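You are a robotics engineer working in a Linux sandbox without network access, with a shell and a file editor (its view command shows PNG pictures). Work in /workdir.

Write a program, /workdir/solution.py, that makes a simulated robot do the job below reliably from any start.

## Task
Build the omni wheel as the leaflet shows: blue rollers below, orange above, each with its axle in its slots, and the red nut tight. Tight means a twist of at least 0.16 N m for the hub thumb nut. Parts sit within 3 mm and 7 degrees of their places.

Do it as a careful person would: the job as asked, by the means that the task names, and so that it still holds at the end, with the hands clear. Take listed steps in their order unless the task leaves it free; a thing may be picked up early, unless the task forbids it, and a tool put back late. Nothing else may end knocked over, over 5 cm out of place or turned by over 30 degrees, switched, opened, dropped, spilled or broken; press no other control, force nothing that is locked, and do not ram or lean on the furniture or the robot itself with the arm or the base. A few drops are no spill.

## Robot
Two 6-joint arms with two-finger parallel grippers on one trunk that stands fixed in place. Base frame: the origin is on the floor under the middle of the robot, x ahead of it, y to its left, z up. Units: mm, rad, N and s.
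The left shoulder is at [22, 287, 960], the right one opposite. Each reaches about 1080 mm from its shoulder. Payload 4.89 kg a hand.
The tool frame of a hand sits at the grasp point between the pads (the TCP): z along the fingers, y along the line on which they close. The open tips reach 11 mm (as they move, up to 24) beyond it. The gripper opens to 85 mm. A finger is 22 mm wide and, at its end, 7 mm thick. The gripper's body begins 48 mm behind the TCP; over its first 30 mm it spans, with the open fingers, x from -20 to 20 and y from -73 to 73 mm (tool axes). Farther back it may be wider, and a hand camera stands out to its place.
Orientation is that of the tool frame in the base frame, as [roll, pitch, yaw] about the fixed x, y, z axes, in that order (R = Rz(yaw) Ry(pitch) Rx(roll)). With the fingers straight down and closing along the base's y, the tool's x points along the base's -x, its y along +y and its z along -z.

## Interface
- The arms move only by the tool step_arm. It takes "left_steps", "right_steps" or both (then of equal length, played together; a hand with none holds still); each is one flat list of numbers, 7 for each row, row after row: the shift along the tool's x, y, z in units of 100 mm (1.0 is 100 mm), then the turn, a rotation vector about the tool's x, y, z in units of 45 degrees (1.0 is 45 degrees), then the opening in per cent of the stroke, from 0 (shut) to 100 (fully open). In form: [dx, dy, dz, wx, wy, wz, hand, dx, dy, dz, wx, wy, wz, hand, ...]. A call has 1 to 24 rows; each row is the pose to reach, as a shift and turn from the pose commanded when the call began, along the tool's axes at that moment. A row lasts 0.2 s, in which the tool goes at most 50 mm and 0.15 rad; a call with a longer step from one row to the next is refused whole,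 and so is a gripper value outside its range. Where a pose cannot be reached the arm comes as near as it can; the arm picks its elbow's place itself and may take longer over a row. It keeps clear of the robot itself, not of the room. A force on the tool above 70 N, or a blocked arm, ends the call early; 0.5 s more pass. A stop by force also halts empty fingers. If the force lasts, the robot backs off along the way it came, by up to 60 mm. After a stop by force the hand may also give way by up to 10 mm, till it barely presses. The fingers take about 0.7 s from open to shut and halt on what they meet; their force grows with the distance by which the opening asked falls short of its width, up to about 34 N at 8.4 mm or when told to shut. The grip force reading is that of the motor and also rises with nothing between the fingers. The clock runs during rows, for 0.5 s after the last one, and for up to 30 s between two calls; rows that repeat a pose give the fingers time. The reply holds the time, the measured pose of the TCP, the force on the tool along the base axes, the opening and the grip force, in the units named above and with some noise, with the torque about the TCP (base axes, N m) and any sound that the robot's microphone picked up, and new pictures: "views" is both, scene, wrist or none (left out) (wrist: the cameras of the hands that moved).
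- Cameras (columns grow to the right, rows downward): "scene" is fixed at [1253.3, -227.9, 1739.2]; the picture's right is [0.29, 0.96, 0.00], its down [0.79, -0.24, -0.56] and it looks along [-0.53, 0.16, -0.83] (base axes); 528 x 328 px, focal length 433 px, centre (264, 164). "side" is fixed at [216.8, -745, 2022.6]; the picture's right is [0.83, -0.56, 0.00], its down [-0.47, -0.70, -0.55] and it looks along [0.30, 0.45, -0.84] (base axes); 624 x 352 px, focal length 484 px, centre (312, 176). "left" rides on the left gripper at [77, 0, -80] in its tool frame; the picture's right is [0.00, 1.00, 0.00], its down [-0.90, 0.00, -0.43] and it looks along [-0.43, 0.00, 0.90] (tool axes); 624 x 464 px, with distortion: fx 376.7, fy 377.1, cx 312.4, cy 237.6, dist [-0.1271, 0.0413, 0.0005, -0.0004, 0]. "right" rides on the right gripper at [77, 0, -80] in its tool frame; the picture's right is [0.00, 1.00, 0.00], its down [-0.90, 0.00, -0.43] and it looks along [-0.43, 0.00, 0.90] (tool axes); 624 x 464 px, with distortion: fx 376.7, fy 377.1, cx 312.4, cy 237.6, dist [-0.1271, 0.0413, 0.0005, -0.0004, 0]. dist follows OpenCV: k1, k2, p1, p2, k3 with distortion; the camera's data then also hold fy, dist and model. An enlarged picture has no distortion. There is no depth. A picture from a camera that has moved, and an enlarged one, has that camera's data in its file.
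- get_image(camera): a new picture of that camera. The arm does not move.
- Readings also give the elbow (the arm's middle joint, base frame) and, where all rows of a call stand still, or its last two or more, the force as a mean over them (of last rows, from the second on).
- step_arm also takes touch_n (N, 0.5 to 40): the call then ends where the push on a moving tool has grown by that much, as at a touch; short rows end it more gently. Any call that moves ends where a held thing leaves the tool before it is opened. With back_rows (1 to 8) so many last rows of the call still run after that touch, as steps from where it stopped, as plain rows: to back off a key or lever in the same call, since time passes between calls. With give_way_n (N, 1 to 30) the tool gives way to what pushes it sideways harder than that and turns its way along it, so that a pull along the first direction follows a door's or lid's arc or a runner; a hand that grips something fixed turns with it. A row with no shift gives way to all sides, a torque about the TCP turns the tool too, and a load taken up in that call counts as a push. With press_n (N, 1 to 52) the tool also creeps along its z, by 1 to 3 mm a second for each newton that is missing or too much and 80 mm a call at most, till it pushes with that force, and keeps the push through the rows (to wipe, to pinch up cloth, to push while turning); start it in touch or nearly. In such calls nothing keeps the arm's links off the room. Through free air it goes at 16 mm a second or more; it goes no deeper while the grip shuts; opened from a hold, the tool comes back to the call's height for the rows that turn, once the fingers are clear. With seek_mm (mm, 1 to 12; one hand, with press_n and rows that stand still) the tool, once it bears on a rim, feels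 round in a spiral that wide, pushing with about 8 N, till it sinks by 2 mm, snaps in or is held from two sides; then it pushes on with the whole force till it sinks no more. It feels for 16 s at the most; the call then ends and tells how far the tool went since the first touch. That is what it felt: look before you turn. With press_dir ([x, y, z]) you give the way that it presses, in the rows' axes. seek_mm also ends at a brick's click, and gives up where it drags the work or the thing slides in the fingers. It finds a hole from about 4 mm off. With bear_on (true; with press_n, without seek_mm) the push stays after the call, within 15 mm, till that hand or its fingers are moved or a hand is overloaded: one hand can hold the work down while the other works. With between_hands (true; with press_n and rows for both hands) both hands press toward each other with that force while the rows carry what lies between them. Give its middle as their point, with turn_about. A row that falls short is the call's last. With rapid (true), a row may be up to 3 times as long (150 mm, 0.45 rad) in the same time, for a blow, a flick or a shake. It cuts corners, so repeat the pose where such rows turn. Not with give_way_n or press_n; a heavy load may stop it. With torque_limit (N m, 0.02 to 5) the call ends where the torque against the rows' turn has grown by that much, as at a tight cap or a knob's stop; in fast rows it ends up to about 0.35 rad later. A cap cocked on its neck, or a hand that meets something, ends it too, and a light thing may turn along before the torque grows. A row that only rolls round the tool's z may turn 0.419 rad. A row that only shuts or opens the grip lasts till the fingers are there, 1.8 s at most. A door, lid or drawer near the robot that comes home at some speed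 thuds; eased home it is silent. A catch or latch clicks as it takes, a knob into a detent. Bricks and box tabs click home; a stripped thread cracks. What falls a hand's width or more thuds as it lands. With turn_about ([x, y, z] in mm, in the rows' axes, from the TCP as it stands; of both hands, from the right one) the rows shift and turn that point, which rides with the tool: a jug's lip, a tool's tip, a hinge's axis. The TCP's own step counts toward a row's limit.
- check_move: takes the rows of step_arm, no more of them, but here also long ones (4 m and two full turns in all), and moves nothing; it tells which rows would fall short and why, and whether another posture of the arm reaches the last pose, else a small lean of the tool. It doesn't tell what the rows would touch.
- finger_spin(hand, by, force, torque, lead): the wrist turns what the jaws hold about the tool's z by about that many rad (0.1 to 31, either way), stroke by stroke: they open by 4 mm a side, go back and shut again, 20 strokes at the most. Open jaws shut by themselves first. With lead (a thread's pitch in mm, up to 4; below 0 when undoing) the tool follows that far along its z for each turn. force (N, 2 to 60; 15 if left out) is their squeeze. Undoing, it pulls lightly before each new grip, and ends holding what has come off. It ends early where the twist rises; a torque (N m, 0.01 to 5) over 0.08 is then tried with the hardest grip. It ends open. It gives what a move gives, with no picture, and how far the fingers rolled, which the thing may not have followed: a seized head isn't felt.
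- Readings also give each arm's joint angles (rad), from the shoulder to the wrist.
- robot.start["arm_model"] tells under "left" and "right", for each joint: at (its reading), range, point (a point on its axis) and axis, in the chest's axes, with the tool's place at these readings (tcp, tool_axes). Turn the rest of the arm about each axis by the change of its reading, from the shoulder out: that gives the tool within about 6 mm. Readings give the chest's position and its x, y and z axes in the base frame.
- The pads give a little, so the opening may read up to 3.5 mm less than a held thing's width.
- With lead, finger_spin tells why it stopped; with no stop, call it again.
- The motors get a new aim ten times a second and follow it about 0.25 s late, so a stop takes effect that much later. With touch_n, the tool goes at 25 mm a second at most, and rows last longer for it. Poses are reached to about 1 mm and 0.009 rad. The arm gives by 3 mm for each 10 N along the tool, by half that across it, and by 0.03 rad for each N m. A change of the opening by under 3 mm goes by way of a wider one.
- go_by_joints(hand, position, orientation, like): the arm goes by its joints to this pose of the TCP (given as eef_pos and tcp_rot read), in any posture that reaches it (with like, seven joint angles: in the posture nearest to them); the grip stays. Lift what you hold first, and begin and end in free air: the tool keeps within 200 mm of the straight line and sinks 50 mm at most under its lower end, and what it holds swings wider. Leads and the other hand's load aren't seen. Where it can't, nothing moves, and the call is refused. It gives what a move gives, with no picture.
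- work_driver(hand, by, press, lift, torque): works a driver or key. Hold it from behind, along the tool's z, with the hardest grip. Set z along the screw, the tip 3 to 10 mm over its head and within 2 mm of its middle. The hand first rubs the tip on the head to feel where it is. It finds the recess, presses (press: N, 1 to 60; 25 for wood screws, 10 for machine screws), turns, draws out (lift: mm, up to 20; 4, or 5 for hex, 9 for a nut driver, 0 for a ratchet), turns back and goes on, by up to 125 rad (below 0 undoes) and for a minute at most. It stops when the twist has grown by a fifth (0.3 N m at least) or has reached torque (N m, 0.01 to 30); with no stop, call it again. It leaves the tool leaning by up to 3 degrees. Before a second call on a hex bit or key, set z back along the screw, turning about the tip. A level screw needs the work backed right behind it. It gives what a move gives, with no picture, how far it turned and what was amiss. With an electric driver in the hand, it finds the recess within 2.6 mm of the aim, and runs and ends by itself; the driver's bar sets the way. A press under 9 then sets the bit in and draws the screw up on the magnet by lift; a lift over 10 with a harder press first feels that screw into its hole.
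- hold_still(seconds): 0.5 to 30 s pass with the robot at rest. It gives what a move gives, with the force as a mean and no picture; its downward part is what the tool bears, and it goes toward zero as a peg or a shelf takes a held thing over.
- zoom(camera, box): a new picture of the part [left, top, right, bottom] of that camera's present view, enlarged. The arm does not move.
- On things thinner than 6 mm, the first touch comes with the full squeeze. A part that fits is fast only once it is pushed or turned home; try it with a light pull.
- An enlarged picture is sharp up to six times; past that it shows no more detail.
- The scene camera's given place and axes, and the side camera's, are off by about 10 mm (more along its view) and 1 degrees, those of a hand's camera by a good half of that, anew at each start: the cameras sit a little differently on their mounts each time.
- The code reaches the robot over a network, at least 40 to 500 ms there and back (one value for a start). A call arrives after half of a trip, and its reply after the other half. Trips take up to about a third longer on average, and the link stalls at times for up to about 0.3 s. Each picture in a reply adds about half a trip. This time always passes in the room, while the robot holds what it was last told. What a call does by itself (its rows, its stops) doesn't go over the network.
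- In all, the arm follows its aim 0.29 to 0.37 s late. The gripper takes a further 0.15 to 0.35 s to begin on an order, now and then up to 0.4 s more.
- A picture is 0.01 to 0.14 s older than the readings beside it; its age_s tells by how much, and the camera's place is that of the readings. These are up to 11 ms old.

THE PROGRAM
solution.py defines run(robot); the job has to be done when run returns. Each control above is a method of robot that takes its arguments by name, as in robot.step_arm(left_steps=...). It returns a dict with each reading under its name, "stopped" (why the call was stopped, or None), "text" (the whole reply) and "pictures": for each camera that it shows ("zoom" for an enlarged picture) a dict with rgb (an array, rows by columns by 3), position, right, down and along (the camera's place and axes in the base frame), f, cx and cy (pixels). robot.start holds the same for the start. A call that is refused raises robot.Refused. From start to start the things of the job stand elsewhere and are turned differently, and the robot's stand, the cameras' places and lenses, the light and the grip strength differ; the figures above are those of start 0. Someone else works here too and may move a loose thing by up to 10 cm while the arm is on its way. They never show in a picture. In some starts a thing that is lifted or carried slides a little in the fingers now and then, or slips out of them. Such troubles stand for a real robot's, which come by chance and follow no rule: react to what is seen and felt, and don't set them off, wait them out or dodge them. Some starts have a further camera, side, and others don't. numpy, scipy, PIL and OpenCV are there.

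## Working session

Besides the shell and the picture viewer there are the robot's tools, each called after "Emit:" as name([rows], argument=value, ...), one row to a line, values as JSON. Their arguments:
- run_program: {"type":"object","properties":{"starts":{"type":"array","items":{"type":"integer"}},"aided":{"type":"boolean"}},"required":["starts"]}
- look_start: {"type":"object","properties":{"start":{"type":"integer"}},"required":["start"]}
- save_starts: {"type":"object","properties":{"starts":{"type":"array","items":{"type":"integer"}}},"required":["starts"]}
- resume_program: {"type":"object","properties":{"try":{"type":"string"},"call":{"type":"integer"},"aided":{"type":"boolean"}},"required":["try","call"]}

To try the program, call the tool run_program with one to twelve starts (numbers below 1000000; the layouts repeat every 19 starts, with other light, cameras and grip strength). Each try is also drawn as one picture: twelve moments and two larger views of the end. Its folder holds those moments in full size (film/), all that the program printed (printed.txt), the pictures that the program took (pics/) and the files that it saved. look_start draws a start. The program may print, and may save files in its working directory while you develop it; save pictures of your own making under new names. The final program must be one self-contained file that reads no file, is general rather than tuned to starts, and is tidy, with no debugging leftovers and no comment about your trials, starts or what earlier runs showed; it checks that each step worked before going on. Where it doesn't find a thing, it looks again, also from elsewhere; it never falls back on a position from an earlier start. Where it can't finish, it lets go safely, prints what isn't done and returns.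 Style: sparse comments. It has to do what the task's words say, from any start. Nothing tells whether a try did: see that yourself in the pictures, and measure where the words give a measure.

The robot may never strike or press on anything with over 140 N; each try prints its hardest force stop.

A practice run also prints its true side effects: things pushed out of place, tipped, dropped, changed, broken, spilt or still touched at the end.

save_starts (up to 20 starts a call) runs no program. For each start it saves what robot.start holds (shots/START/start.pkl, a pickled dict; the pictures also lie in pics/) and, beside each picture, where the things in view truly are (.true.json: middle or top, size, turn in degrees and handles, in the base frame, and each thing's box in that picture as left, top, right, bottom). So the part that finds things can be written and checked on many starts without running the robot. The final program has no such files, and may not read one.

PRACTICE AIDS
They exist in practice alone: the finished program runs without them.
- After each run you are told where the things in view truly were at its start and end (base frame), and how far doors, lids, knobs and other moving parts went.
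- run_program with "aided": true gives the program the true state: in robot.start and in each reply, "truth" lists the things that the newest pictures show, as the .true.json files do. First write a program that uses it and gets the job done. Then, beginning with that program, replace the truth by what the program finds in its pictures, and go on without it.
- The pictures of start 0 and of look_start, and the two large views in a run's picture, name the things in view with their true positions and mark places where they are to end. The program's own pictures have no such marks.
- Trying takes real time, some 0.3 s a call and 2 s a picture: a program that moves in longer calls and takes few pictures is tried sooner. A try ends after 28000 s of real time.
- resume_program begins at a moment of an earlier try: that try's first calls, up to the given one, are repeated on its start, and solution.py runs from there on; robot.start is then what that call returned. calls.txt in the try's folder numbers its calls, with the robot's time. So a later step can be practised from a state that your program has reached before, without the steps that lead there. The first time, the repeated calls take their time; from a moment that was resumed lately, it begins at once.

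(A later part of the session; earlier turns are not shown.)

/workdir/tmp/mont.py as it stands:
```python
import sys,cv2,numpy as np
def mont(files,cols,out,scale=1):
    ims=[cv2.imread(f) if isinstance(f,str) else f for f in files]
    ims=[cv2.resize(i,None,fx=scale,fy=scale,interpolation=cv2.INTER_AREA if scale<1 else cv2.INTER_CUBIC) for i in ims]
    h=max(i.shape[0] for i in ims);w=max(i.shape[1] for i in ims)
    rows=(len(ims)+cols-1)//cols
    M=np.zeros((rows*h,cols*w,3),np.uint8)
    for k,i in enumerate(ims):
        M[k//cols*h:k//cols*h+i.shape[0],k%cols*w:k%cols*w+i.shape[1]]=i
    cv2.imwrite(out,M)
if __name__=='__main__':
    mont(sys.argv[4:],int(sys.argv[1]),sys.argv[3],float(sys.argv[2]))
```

View /workdir/tmp/m1.png

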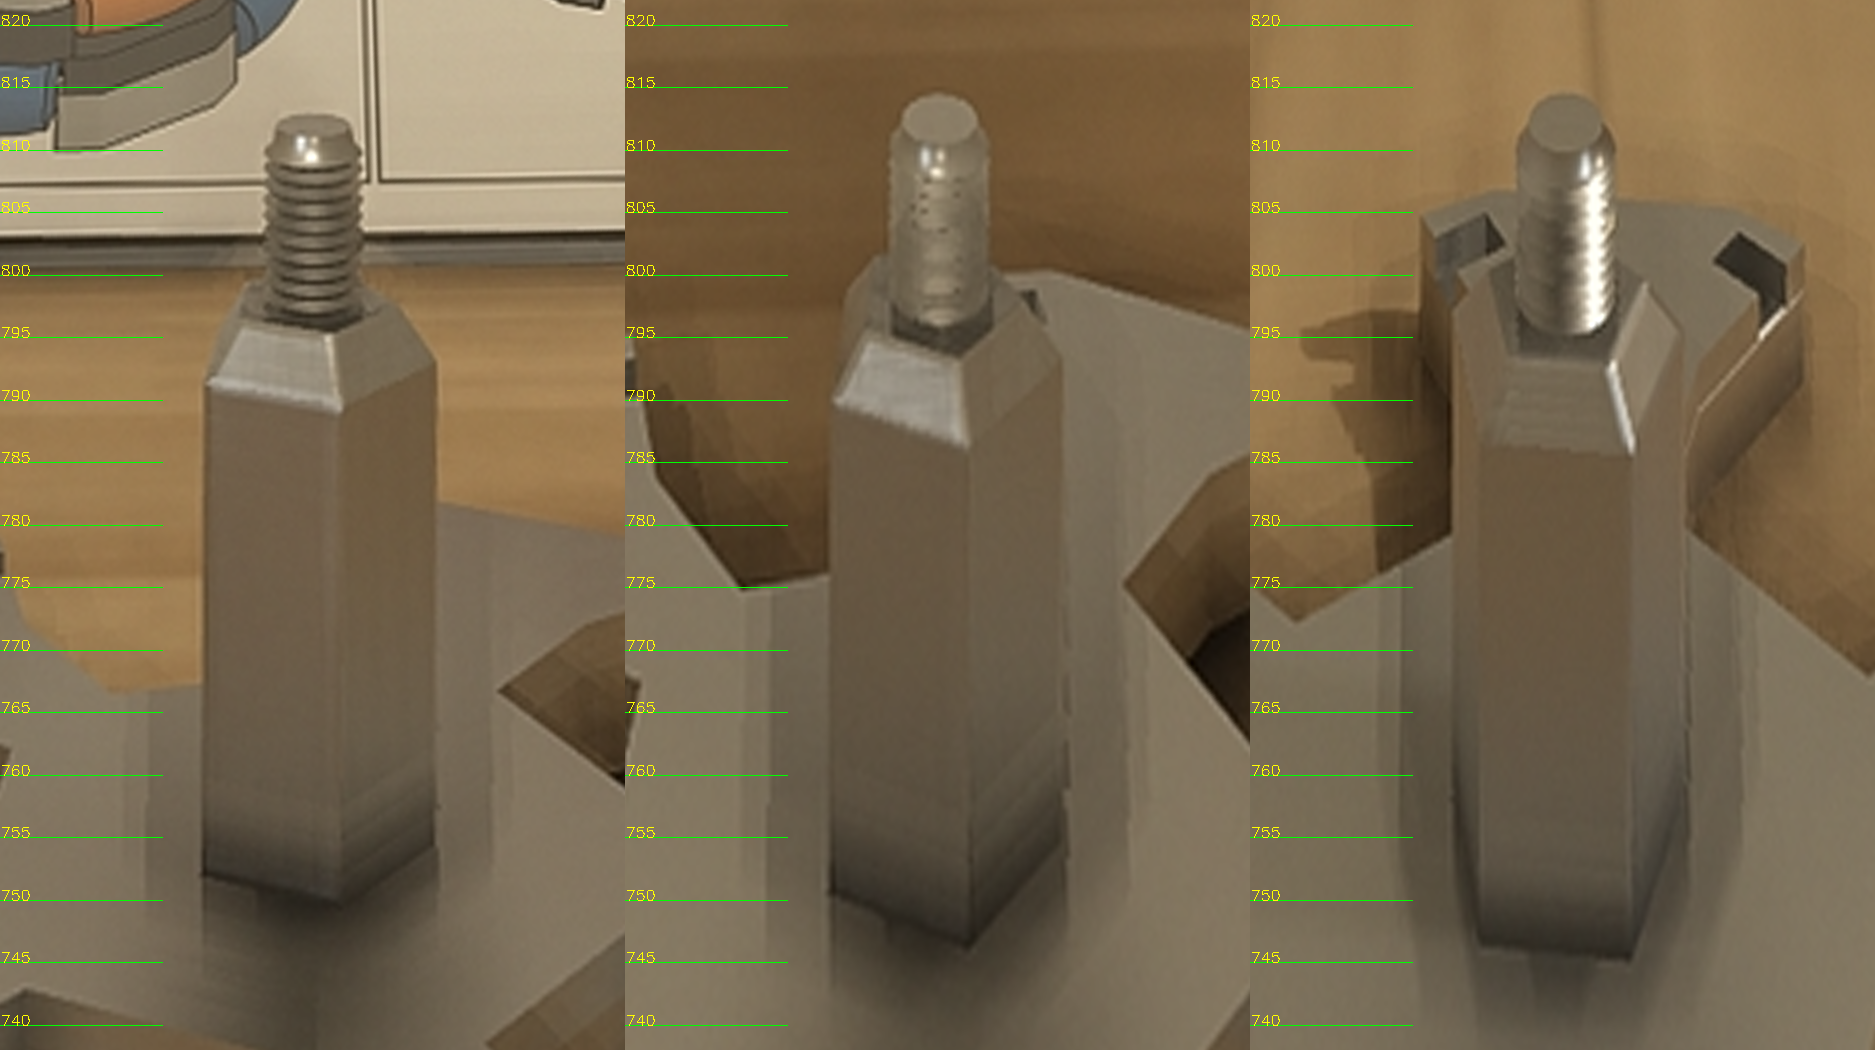

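View /workdir/tmp/m2.png

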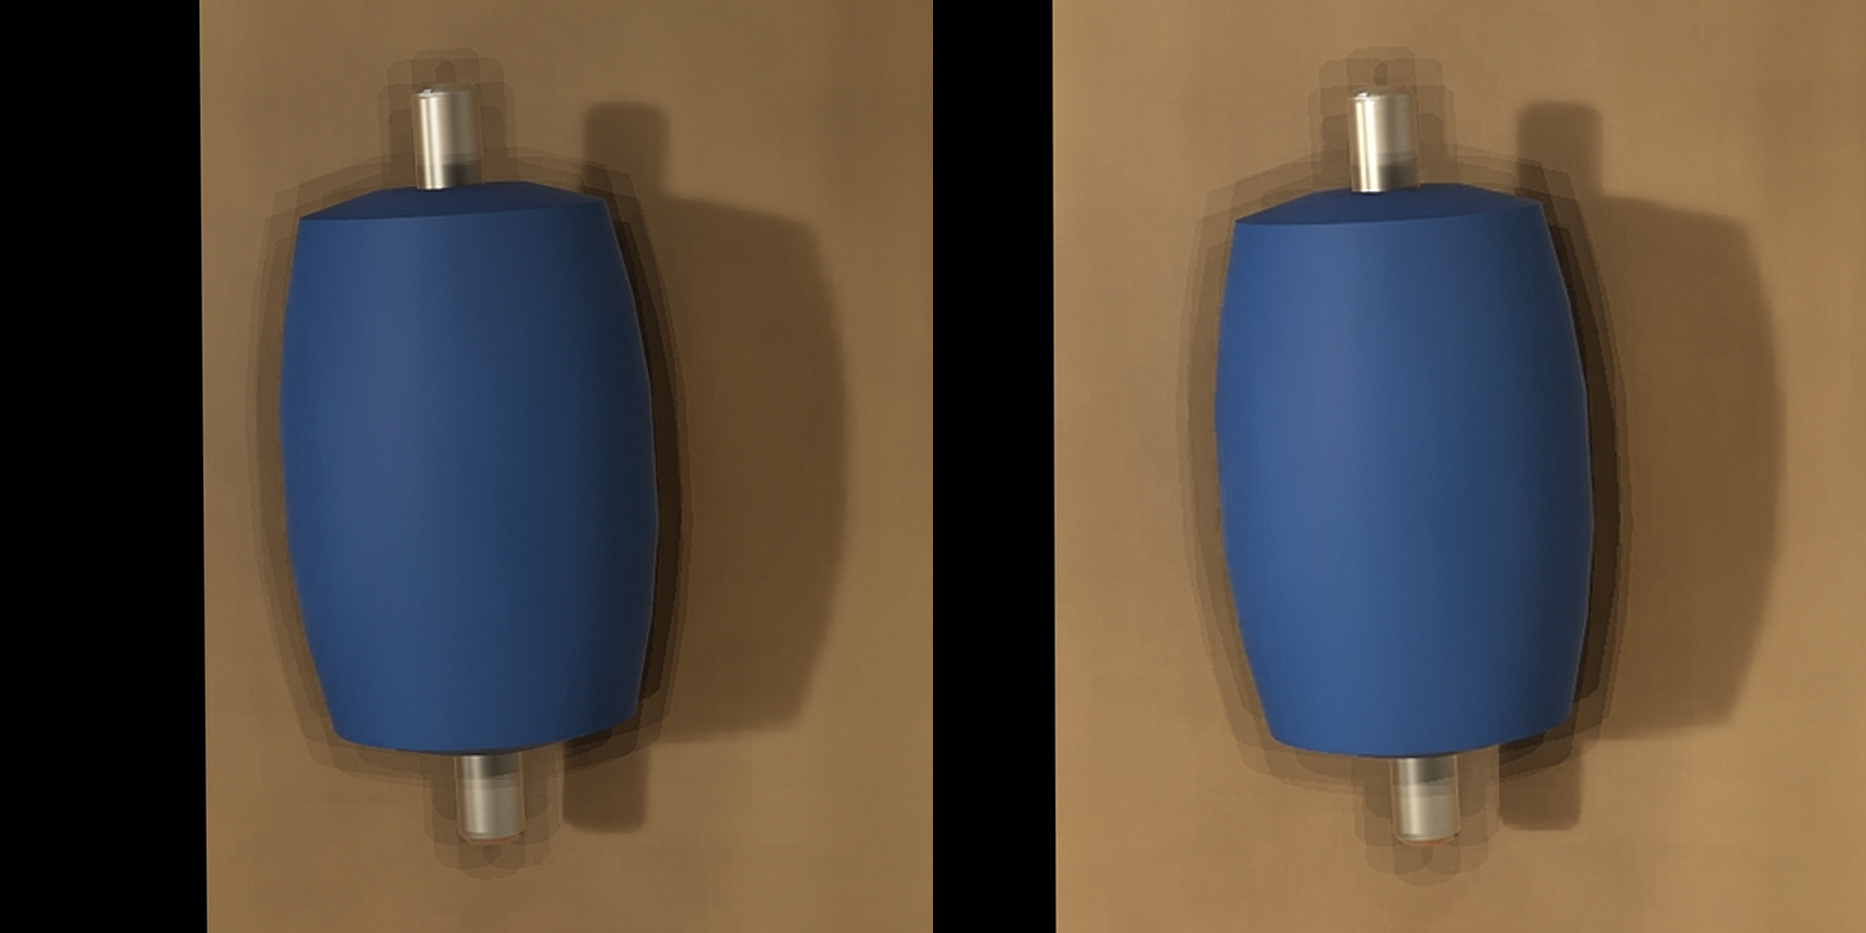

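```bash
mkdir -p /workdir/src; cd /workdir/src; cat > a_head.py <<'E'
"""Builds the omni wheel: blue rollers, spoke plate, orange rollers, cover, nut.

Lengths are in mm and angles in rad, in the base frame unless a name says otherwise.
"""
from dataclasses import dataclass

import cv2
import numpy as np
from scipy.ndimage import gaussian_filter1d
from scipy.optimize import least_squares
from scipy.spatial.transform import Rotation

UP = np.array([0.0, 0.0, 1.0])
FIFTH = 2 * np.pi / 5

ARM_SPAN, ARM_SIDESTEP, WRIST_LINK, HAND_LENGTH = 805.0, 134.0, 100.0, 242.0
CAMERA_AT = np.array([77.0, 0.0, -80.4])
CAMERA_AXES = np.array([[0, 1, 0], [-0.9024, 0, -0.4309], [-0.4309, 0, 0.9024]]).T


class Trouble(Exception):
    """A step went wrong in a way that a new look and a new attempt may mend."""


class GiveUp(Exception):
    """The job cannot be finished."""


def unit(v):
    return v / np.linalg.norm(v, axis=-1, keepdims=True)


def turn(vector):
    return Rotation.from_rotvec(vector).as_matrix()


def heading(angle):
    return np.array([np.cos(angle), np.sin(angle), 0.0])


def bearing(v):
    return np.arctan2(v[1], v[0])


def wrap(angle, period=2 * np.pi):
    return (angle + period / 2) % period - period / 2


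def apart(a, b):
    """Distance on the table's plane."""
    return np.hypot(a[0] - b[0], a[1] - b[1])


def slant(axis):
    return np.arccos(min(1.0, abs(axis[2])))


def pointing_down(yaw):
    """Tool axes with the fingers down and the camera looking along `yaw`."""
    return turn(UP * yaw) @ np.diag([-1.0, 1.0, -1.0])


def tip_reach(gap):
    """How far the finger tips stand beyond the TCP at this opening."""
    return np.sqrt(57.5 ** 2 - (gap / 2 - 5.5) ** 2) - 33.0


@dataclass
class Pose:
    p: np.ndarray
    R: np.ndarray

    def __matmul__(self, other):
        return Pose(self.p + self.R @ other.p, self.R @ other.R)

    def inverse(self):
        return Pose(-self.R.T @ self.p, self.R.T)

    def apply(self, points):
        return points @ self.R.T + self.p

    def shifted(self, shift):
        return Pose(self.p + shift, self.R)

    def at_height(self, z):
        return Pose(np.array([self.p[0], self.p[1], z]), self.R)

    def turned(self, vector, about):
        R = turn(vector)
        return Pose(about + R @ (self.p - about), R @ self.R)

    def nudged(self, six):
        """Shifted and turned along its own axes."""
        return self @ Pose(six[:3], turn(six[3:]))

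    @property
    def axis(self):
        return self.R[:, 2]

    @property
    def yaw(self):
        return bearing(self.R[:, 0])


E
cat > c_hand.py <<'E'
class Hand:
    """One arm with its gripper and camera."""

    def __init__(self, robot, name):
        self.robot, self.name = robot, name
        self.reply = robot.start
        self.lens = robot.start["pictures"][name]
        model = robot.start["arm_model"][name]
        self.base = np.add(robot.start["chest position"], model["point"][0])
        self.side = np.sign(self.base[1])
        self.mount = np.zeros(6)
        self.calibrated = False
        self.offsets = []
        self.tint = np.zeros(3)
        self.opening = 85.0

    def read(self, what):
        return np.array(self.reply[f"{self.name}_{what}"], float)

    @property
    def gap(self):
        return float(self.read("finger_gap"))

    @property
    def pose(self):
        """The tool's pose, in the same terms as the places that its camera reports."""
        offset = np.median(self.offsets, axis=0) if self.offsets else 0.0
        return Pose(self.read("eef_pos") + offset, Rotation.from_euler("xyz", self.read("tcp_rot")).as_matrix())

    def toward(self, point):
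        return bearing(point - self.base)

    def reaches(self, pose):
        wrist = pose.p - HAND_LENGTH * pose.axis - self.base
        radius = np.hypot(wrist[0], wrist[1])
        if radius < 250:
            return False
        ahead = heading(bearing(wrist) + self.side * np.arcsin(ARM_SIDESTEP / radius))
        across = np.cross(UP, ahead)
        end = wrist - WRIST_LINK * unit(np.cross(pose.axis, across))
        return np.hypot(end @ ahead, end[2]) <= ARM_SPAN

    def leaned(self, pose, about, rise=0.0, most=0.6):
        """The pose leant towards the shoulder, about a point, as little as the reach needs."""
        hinge = heading(self.toward(about) - np.pi / 2)
        for lean in np.arange(0.0, most, 0.02):
            tried = pose.turned(hinge * lean, about)
            if self.reaches(tried) and self.reaches(tried.shifted(UP * rise)):
                return tried
        return None

    def within_reach(self, pose):
        """The pose, drawn in towards the shoulder if it lies too far out."""
        for _ in range(100):
            if self.reaches(pose):
                break
            pose = pose.shifted(-5 * heading(self.toward(pose.p)))
        return pose

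    def send(self, rows, **options):
        """Plays rows of (shift, turn) along the tool's axes; returns why it stopped early, if it did."""
        percent = float(np.clip((self.opening + 0.6) / 0.872, 0, 100)) if self.opening > 0 else 0.0
        if self.opening >= 85:
            percent = 100.0
        steps = [float(v) for row in rows for v in (*row[:3] / 100, *row[3:] / (np.pi / 4), percent)]
        self.reply = self.robot.step_arm(**{self.name + "_steps": steps}, **options)
        return self.reply["stopped"]

    def move(self, *stops, step=45.0, **options):
        """Goes through the poses on straight lines; returns why it stopped early, if it did."""
        path = [self.pose]
        for stop in stops:
            start = path[-1]
            # The wrist cannot roll past the direction that points back at the shoulder.
            rolls = [wrap(s.yaw - self.toward(s.p) - np.pi) for s in (start, stop)]
            roll = UP * (rolls[1] - rolls[0] + self.toward(stop.p) - self.toward(start.p))
            tilt = Rotation.from_matrix(stop.R @ (turn(roll) @ start.R).T).as_rotvec()
            swing = np.linalg.norm(roll) + np.linalg.norm(tilt)
            count = int(max(np.linalg.norm(stop.p - start.p) / step, swing / 0.135)) + 1
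            for f in np.arange(1, count + 1) / count:
                path.append(Pose(start.p + f * (stop.p - start.p), turn(f * tilt) @ turn(f * roll) @ start.R))
        if "touch_n" not in options:
            path.append(path[-1])
        while len(path) > 1:
            origin, rows = path[0].inverse(), []
            for pose in path[1:25]:
                local = origin @ pose
                rotation = Rotation.from_matrix(local.R).as_rotvec()
                if np.linalg.norm(rotation) > 3.0:
                    break
                rows.append(np.r_[local.p, rotation])
            stopped = self.send(rows, **options)
            if stopped:
                return stopped
            path = path[len(rows):]
        return None

    def grip(self, opening):
        self.opening = opening
        self.send([np.zeros(6)] * 2)
        return self.gap

    def viewpoint(self, target, distance, yaw, aim=0.3, pitch=0.0):
        """A reachable pose that shows the target `aim` off the tool's axis."""
        R = pointing_down(yaw) @ turn([0, -pitch, 0])
        sight = R @ np.array([-np.sin(aim), 0, np.cos(aim)])
        pose = Pose(target - distance * sight - R @ CAMERA_AT, R)
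        return self.leaned(pose, target, most=0.9) or self.within_reach(pose)

    def look(self, centre=None, radius=0.0):
        """A picture of the whole view, or enlarged round a ball of that radius."""
        height, width = self.lens["rgb"].shape[:2]
        box = np.array([0.0, 0.0, width, height])
        if centre is not None:
            camera = (self.pose @ Pose(CAMERA_AT, CAMERA_AXES)).nudged(self.mount)
            q = camera.inverse().apply(centre)
            xy = q[:2] / max(q[2], 30.0)
            xy *= 1 + self.lens["dist"][0] * min(xy @ xy, 1.0)
            share = np.clip(2.1 * radius * self.lens["f"] / max(q[2], 30.0) / height, 1 / 6, 1)
            half = box[2:] * share / 2
            middle = np.clip(xy * self.lens["f"] + (self.lens["cx"], self.lens["cy"]), half, box[2:] - half)
            box = np.r_[middle - half, middle + half]
        picture = self.robot.zoom(camera=self.name, box=[int(round(v)) for v in box])["pictures"]["zoom"]
        view = View(picture, self, self.gap)
        self.offsets.append(view.tool.p - self.read("eef_pos"))
        return view


E
cat > b_view.py <<'E'
class View:
    """A picture from a hand camera, with its geometry."""

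    def __init__(self, picture, hand, gap):
        self.hand, self.gap = hand, gap
        self.rgb = np.asarray(picture["rgb"], np.float32)
        self.f, self.centre = picture["f"], np.array([picture["cx"], picture["cy"]])
        axes = np.array([picture["right"], picture["down"], picture["along"]]).T
        self.given = Pose(np.array(picture["position"], float), Rotation.from_matrix(axes).as_matrix())
        self.tool = self.given @ Pose(CAMERA_AT, CAMERA_AXES).inverse()


E
cat > x_collect.py <<'E'
def run(robot):
    import json
    L, R = Hand(robot, 'left'), Hand(robot, 'right')
    T = list(robot.start['truth']) if isinstance(robot.start['truth'], list) else robot.start['truth']['things']
    things = []
    for t in T:
        if not any(t['name'] == u['name'] and t['centre'] == u['centre'] for u in things): things.append(t)
    log = []
    def look(h, tag, *a):
        v = h.look(*a); log.append(dict(tag=tag, hand=h.name, gap=h.gap, pos=v.given.p.tolist(), eef=h.read('eef_pos').tolist()))
    for h in (L, R):
        for x, y in ((560, 290), (770, 290)):
            h.move(Pose(np.array([x, y*h.side, 1130.]), pointing_down(0) @ turn([0, -0.12, 0])))
            look(h, 'survey')
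    R.move(Pose(np.array([520, -430, 1000.]), pointing_down(0)))
    get = lambda n: [np.array(t['centre']) for t in things if t['name'] == n]
    hub = get('hub plate')[0]; hub[2] = 755
    for h in (L, R):
        a = h.toward(hub)
        for yaw, dist, aim, pitch in ((-1.3, 240, .3, 0), (0, 300, .445, .4), (0, 230, .2, 0), (1.3, 240, .3, 0)):
            h.move(h.viewpoint(hub, dist, a+yaw, aim, pitch)); look(h, 'hub', hub, 85)
        for n in (['black spoke plate'] if h is L else ['cover plate', 'hub thumb nut']):
            for c in get(n):
                h.move(h.viewpoint(c, 250 if 'plate' in n else 190, h.toward(c))); look(h, n, c, 90 if 'plate' in n else 45)
        n = 'blue roller' if h is L else 'orange roller'
        c = max(get(n), key=lambda c: c[1]*h.side*.2+c[2]*10)
        h.move(h.viewpoint(c, 190, h.toward(c))); look(h, n, c, 45)
        if h is L: L.move(Pose(np.array([520, 430, 1000.]), pointing_down(0)))
    json.dump(dict(log=log, things=things), open('log.json', 'w'))
E
cat a_head.py b_view.py c_hand.py x_collect.py > ../solution.py
```

```text
(no output)
```

Emit:
run_program(starts=[0,7,8,10,14,15], aided=true)

```text
start 0: the program ran to its end; ended at 68 s after 36 calls; force stops 0; side effects: none; picture: runs/005_start0/film.png
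truly, at the start (base frame, mm): hub plate middle [799.0, -33.0, 776.0], turned -133.0 degrees; black spoke plate middle [876.0, 294.0, 764.0], turned 119.0 degrees; cover plate middle [836.0, -262.0, 758.0], turned -109.0 degrees; blue roller middle [650.0, 139.0, 751.0], turned 6.0 degrees; blue roller middle [908.0, 127.0, 759.0], turned -117.0 degrees; blue roller middle [757.0, -545.0, 751.0], turned 139.0 degrees; blue roller middle [656.0, -417.0, 750.0], turned -53.0 degrees; blue roller middle [822.0, 148.0, 759.0], turned -106.0 degrees; orange roller middle [658.0, -141.0, 751.0], turned -17.0 degrees; orange roller middle [661.0, 84.0, 751.0], turned 110.0 degrees; orange roller middle [631.0, -285.0, 751.0], turned 160.0 degrees; orange roller middle [696.0, -314.0, 759.0], turned -110.0 degrees; orange roller middle [813.0, -427.0, 759.0], turned 87.0 degrees; hub thumb nut middle [636.0, -353.0, 748.0], turned -90.0 degrees; omni spoke board middle [817.0, 259.0, 746.0], turned -96.0 degrees; omni cover board middle [790.0, -332.0, 746.0], turned -89.0 degrees
truly, at the end (base frame, mm): hub plate middle [799.0, -33.0, 776.0], turned -133.0 degrees; black spoke plate middle [876.0, 294.0, 764.0], turned 119.0 degrees; cover plate middle [836.0, -262.0, 758.0], turned -109.0 degrees; blue roller middle [650.0, 139.0, 751.0], turned 6.0 degrees; blue roller middle [908.0, 127.0, 759.0], turned -117.0 degrees; blue roller middle [757.0, -545.0, 751.0], turned 139.0 degrees; blue roller middle [656.0, -417.0, 750.0], turned -53.0 degrees; blue roller middle [822.0, 148.0, 759.0], turned -106.0 degrees; orange roller middle [658.0, -141.0, 751.0], turned -17.0 degrees; orange roller middle [661.0, 84.0, 751.0], turned 110.0 degrees; orange roller middle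 [631.0, -285.0, 751.0], turned 160.0 degrees; orange roller middle [696.0, -314.0, 759.0], turned -110.0 degrees; orange roller middle [813.0, -427.0, 759.0], turned 87.0 degrees; hub thumb nut middle [636.0, -353.0, 748.0], turned -90.0 degrees; omni cover board middle [790.0, -332.0, 746.0], turned -89.0 degrees; green lead middle [714.0, 611.0, 743.0]

start 7: the program ran to its end; ended at 67 s after 36 calls; force stops 0; side effects: none; picture: runs/005_start7/film.png
truly, at the start (base frame, mm): hub plate middle [922.0, -90.0, 776.0], turned -7.0 degrees; black spoke plate middle [917.0, 141.0, 764.0], turned 108.0 degrees; cover plate middle [933.0, -380.0, 758.0], turned 88.0 degrees; blue roller middle [824.0, 269.0, 759.0], turned -118.0 degrees; blue roller middle [842.0, 0.0, 750.0], turned -95.0 degrees; blue roller middle [876.0, -523.0, 750.0], turned -89.0 degrees; blue roller middle [700.0, -165.0, 751.0], turned 1.0 degrees; blue roller middle [728.0, 369.0, 751.0], turned 168.0 degrees; orange roller middle [680.0, 206.0, 751.0], turned 64.0 degrees; orange roller middle [749.0, 253.0, 758.0], turned 23.0 degrees; orange roller middle [765.0, -183.0, 751.0], turned -130.0 degrees; orange roller middle [792.0, -45.0, 751.0], turned 168.0 degrees; orange roller middle [912.0, -201.0, 751.0], turned -58.0 degrees; hub thumb nut middle [780.0, -527.0, 748.0], turned 106.0 degrees; omni cover board middle [848.0, -360.0, 746.0], turned -90.0 degrees; omni spoke board middle [848.0, 160.0, 746.0], turned -90.0 degrees
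truly, at the end (base frame, mm): hub plate middle [922.0, -90.0, 776.0], turned -7.0 degrees; black spoke plate middle [917.0, 141.0, 764.0], turned 108.0 degrees; cover plate middle [933.0, -380.0, 758.0], turned 88.0 degrees; blue roller middle [824.0, 269.0, 759.0], turned -118.0 degrees; blue roller middle [842.0, 0.0, 750.0], turned -95.0 degrees; blue roller middle [876.0, -523.0, 750.0], turned -89.0 degrees; blue roller middle [700.0, -165.0, 751.0], turned 1.0 degrees; blue roller middle [728.0, 369.0, 751.0], turned 168.0 degrees; orange roller middle [680.0, 206.0, 751.0], turned 64.0 degrees; orange roller middle [749.0, 253.0, 758.0], turned 23.0 degrees; orange roller middle [765.0, -183.0, 751.0], turned -130.0 degrees; orange roller middle [792.0, -45.0, 751.0], turned 168.0 degrees; orange roller middle [912.0, -201.0, 751.0], turned -58.0 degrees; hub thumb nut middle [780.0, -527.0, 748.0], turned 106.0 degrees; omni wheel leaflet middle [1108.0, -100.0, 873.0], turned -90.0 degrees; omni cover board middle [848.0, -360.0, 746.0], turned -90.0 degrees

start 8: the program ran to its end; ended at 53 s after 36 calls; force stops 0; side effects: none; picture: runs/005_start8/film.png
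truly, at the start (base frame, mm): hub plate middle [686.0, -69.0, 776.0], turned -76.0 degrees; black spoke plate middle [684.0, 295.0, 764.0], turned -72.0 degrees; cover plate middle [835.0, -365.0, 756.0], turned -133.0 degrees; blue roller middle [630.0, 100.0, 759.0], turned 125.0 degrees; blue roller middle [818.0, 103.0, 751.0], turned 159.0 degrees; blue roller middle [831.0, -207.0, 751.0], turned 180.0 degrees; blue roller middle [538.0, -190.0, 751.0], turned 96.0 degrees; blue roller middle [751.0, 94.0, 759.0], turned -16.0 degrees; orange roller middle [813.0, -28.0, 751.0], turned 75.0 degrees; orange roller middle [586.0, 167.0, 759.0], turned 92.0 degrees; orange roller middle [577.0, -539.0, 751.0], turned -41.0 degrees; orange roller middle [676.0, -363.0, 759.0], turned 36.0 degrees; orange roller middle [542.0, -135.0, 751.0], turned 156.0 degrees; hub thumb nut middle [829.0, -84.0, 748.0], turned 84.0 degrees; omni spoke board middle [671.0, 205.0, 746.0], turned -81.0 degrees; omni cover board middle [698.0, -310.0, 746.0], turned -90.0 degrees
truly, at the end (base frame, mm): hub plate middle [686.0, -69.0, 776.0], turned -76.0 degrees; black spoke plate middle [684.0, 295.0, 764.0], turned -72.0 degrees; cover plate middle [835.0, -365.0, 756.0], turned -133.0 degrees; blue roller middle [630.0, 100.0, 759.0], turned 125.0 degrees; blue roller middle [818.0, 103.0, 751.0], turned 159.0 degrees; blue roller middle [831.0, -207.0, 751.0], turned 180.0 degrees; blue roller middle [538.0, -190.0, 751.0], turned 96.0 degrees; blue roller middle [751.0, 94.0, 759.0], turned -16.0 degrees; orange roller middle [813.0, -28.0, 751.0], turned 75.0 degrees; orange roller middle [586.0, 167.0, 759.0], turned 92.0 degrees; orange roller middle [577.0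, -539.0, 751.0], turned -41.0 degrees; orange roller middle [676.0, -363.0, 759.0], turned 36.0 degrees; orange roller middle [542.0, -135.0, 751.0], turned 156.0 degrees; hub thumb nut middle [829.0, -84.0, 748.0], turned 84.0 degrees; omni cover board middle [698.0, -310.0, 746.0], turned -90.0 degrees; green lead middle [614.0, 611.0, 743.0]

start 10: the program ran to its end; ended at 62 s after 36 calls; force stops 0; side effects: none; picture: runs/005_start10/film.png
truly, at the start (base frame, mm): hub plate middle [859.0, -2.0, 776.0], turned -83.0 degrees; black spoke plate middle [908.0, 166.0, 764.0], turned -164.0 degrees; cover plate middle [867.0, -216.0, 758.0], turned -1.0 degrees; blue roller middle [898.0, 370.0, 759.0], turned -72.0 degrees; blue roller middle [704.0, 33.0, 751.0], turned 179.0 degrees; blue roller middle [789.0, -360.0, 759.0], turned 132.0 degrees; blue roller middle [966.0, -99.0, 751.0], turned 115.0 degrees; blue roller middle [717.0, 304.0, 751.0], turned -179.0 degrees; orange roller middle [709.0, 163.0, 751.0], turned 103.0 degrees; orange roller middle [700.0, 391.0, 751.0], turned -166.0 degrees; orange roller middle [689.0, -233.0, 751.0], turned -169.0 degrees; orange roller middle [729.0, -45.0, 751.0], turned 43.0 degrees; orange roller middle [976.0, -355.0, 751.0], turned 161.0 degrees; hub thumb nut middle [896.0, -400.0, 750.0], turned -51.0 degrees; omni cover board middle [848.0, -260.0, 746.0], turned -90.0 degrees
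truly, at the end (base frame, mm): hub plate middle [859.0, -2.0, 776.0], turned -83.0 degrees; black spoke plate middle [908.0, 166.0, 764.0], turned -164.0 degrees; cover plate middle [867.0, -216.0, 758.0], turned -1.0 degrees; blue roller middle [898.0, 370.0, 759.0], turned -72.0 degrees; blue roller middle [704.0, 33.0, 751.0], turned 179.0 degrees; blue roller middle [789.0, -360.0, 759.0], turned 132.0 degrees; blue roller middle [966.0, -99.0, 751.0], turned 115.0 degrees; blue roller middle [717.0, 304.0, 751.0], turned -179.0 degrees; orange roller middle [709.0, 163.0, 751.0], turned 103.0 degrees; orange roller middle [700.0, 391.0, 751.0], turned -166.0 degrees; orange roller middle [689.0, -233.0, 751.0], turned -169.0 degrees; orange roller middle [729.0, -45.0, 751.0], turned 43.0 degrees; orange roller middle [976.0, -355.0, 751.0], turned 161.0 degrees; hub thumb nut middle [896.0, -400.0, 750.0], turned -51.0 degrees; omni cover board middle [848.0, -260.0, 746.0], turned -90.0 degrees; omni wheel leaflet middle [1109.0, -19.0, 873.0], turned -89.0 degrees

start 14: the program ran to its end; ended at 52 s after 36 calls; force stops 0; side effects: none; picture: runs/005_start14/film.png
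truly, at the start (base frame, mm): hub plate middle [760.0, 87.0, 776.0], turned -98.0 degrees; black spoke plate middle [817.0, 234.0, 764.0], turned 92.0 degrees; cover plate middle [835.0, -352.0, 756.0], turned -16.0 degrees; blue roller middle [639.0, 284.0, 759.0], turned 119.0 degrees; blue roller middle [685.0, 367.0, 759.0], turned -11.0 degrees; blue roller middle [591.0, -9.0, 751.0], turned -14.0 degrees; blue roller middle [675.0, -159.0, 759.0], turned -91.0 degrees; blue roller middle [709.0, 473.0, 750.0], turned -65.0 degrees; orange roller middle [660.0, -46.0, 751.0], turned -109.0 degrees; orange roller middle [577.0, 283.0, 751.0], turned -49.0 degrees; orange roller middle [747.0, -93.0, 759.0], turned 119.0 degrees; orange roller middle [584.0, -131.0, 751.0], turned -122.0 degrees; orange roller middle [591.0, -215.0, 751.0], turned 114.0 degrees; hub thumb nut middle [876.0, 15.0, 748.0], turned -76.0 degrees; omni cover board middle [748.0, -210.0, 746.0], turned -90.0 degrees; omni spoke board middle [742.0, 326.0, 746.0], turned -89.0 degrees
truly, at the end (base frame, mm): hub plate middle [760.0, 87.0, 776.0], turned -98.0 degrees; black spoke plate middle [817.0, 234.0, 764.0], turned 92.0 degrees; cover plate middle [835.0, -352.0, 756.0], turned -16.0 degrees; blue roller middle [639.0, 284.0, 759.0], turned 119.0 degrees; blue roller middle [685.0, 367.0, 759.0], turned -11.0 degrees; blue roller middle [591.0, -9.0, 751.0], turned -14.0 degrees; blue roller middle [675.0, -159.0, 759.0], turned -91.0 degrees; blue roller middle [709.0, 473.0, 750.0], turned -65.0 degrees; orange roller middle [660.0, -46.0, 751.0], turned -109.0 degrees; orange roller middle [577.0, 283.0, 751.0], turned -49.0 degrees; orange roller middle [747.0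, -93.0, 759.0], turned 119.0 degrees; orange roller middle [584.0, -131.0, 751.0], turned -122.0 degrees; orange roller middle [591.0, -215.0, 751.0], turned 114.0 degrees; hub thumb nut middle [876.0, 15.0, 748.0], turned -76.0 degrees; omni cover board middle [748.0, -210.0, 746.0], turned -90.0 degrees; omni wheel leaflet middle [1008.0, 50.0, 873.0], turned -90.0 degrees

start 15: the program ran to its end; ended at 57 s after 36 calls; force stops 0; side effects: none; picture: runs/005_start15/film.png
truly, at the start (base frame, mm): hub plate middle [811.0, 4.0, 776.0], turned -84.0 degrees; black spoke plate middle [839.0, 399.0, 764.0], turned -85.0 degrees; cover plate middle [797.0, -196.0, 758.0], turned -153.0 degrees; blue roller middle [579.0, 36.0, 751.0], turned 135.0 degrees; blue roller middle [727.0, 244.0, 759.0], turned 172.0 degrees; blue roller middle [657.0, -47.0, 751.0], turned 25.0 degrees; blue roller middle [573.0, -250.0, 751.0], turned 151.0 degrees; blue roller middle [706.0, 44.0, 751.0], turned -7.0 degrees; orange roller middle [708.0, 151.0, 750.0], turned -118.0 degrees; orange roller middle [590.0, 432.0, 751.0], turned -156.0 degrees; orange roller middle [588.0, -374.0, 751.0], turned 156.0 degrees; orange roller middle [676.0, -491.0, 751.0], turned -45.0 degrees; orange roller middle [811.0, -459.0, 751.0], turned 71.0 degrees; hub thumb nut middle [633.0, -126.0, 753.0], turned -88.0 degrees; omni cover board middle [748.0, -260.0, 746.0], turned -90.0 degrees; omni spoke board middle [764.0, 306.0, 746.0], turned -92.0 degrees
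truly, at the end (base frame, mm): hub plate middle [811.0, 4.0, 776.0], turned -84.0 degrees; black spoke plate middle [839.0, 399.0, 764.0], turned -85.0 degrees; cover plate middle [797.0, -196.0, 758.0], turned -153.0 degrees; blue roller middle [579.0, 36.0, 751.0], turned 135.0 degrees; blue roller middle [727.0, 244.0, 759.0], turned 172.0 degrees; blue roller middle [657.0, -47.0, 751.0], turned 25.0 degrees; blue roller middle [573.0, -250.0, 751.0], turned 151.0 degrees; blue roller middle [706.0, 44.0, 751.0], turned -7.0 degrees; orange roller middle [708.0, 151.0, 750.0], turned -118.0 degrees; orange roller middle [590.0, 432.0, 751.0], turned -156.0 degrees; orange roller middle [588.0, -374.0, 751.0], turned 156.0 degrees; orange roller middle [676.0, -491.0, 751.0], turned -45.0 degrees; orange roller middle [811.0, -459.0, 751.0], turned 71.0 degrees; hub thumb nut middle [633.0, -126.0, 753.0], turned -88.0 degrees; omni cover board middle [748.0, -260.0, 746.0], turned -90.0 degrees; omni spoke board middle [764.0, 306.0, 746.0], turned -92.0 degrees
```

```bash
ls /workdir/runs
```

```text
002_start0
003_start0
004_start0
005_start0
005_start10
005_start14
005_start15
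005_start7
005_start8
```

```bash
cd /workdir; ls runs/005_start7/pics | head -30 | tr '\n' ' '; cat runs/005_start7/pics/002_zoom.json | head -c 400; echo; stat -c '%y %n' runs/005*/film.png; python3 tmp/mont.py 4 0.75 tmp/m1.png $(for s in 7 10 14 15; do ls runs/005_start$s/pics/*zoom.png | head -4; done)
```

```text
000_left.json 000_left.png 000_right.json 000_right.png 000_scene.json 000_scene.png 000_side.json 000_side.png 002_zoom.json 002_zoom.png 004_zoom.json 004_zoom.png 007_zoom.json 007_zoom.png 009_zoom.json 009_zoom.png 014_zoom.json 014_zoom.png 016_zoom.json 016_zoom.png 019_zoom.json 019_zoom.png 021_zoom.json 021_zoom.png 024_zoom.json 024_zoom.png 026_zoom.json 026_zoom.png 030_zoom.json 030_zoom.png {"position": [471.5, 289.8, 1200.1], "right": [0.0018, 1.0, -0.0011], "down": [0.845, -0.001, 0.5348], "along": [0.5348, -0.0018, -0.845], "f": 336.8, "cx": 311.8, "cy": 235.3, "age_s": 0.054}
1970-01-01 00:00:00.000000000 +0000 runs/005_start0/film.png
1970-01-01 00:00:00.000000000 +0000 runs/005_start10/film.png
1970-01-01 00:00:00.000000000 +0000 runs/005_start14/film.png
1970-01-01 00:00:00.000000000 +0000 runs/005_start15/film.png
1970-01-01 00:00:00.000000000 +0000 runs/005_start7/film.png
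1970-01-01 00:00:00.000000000 +0000 runs/005_start8/film.png
```

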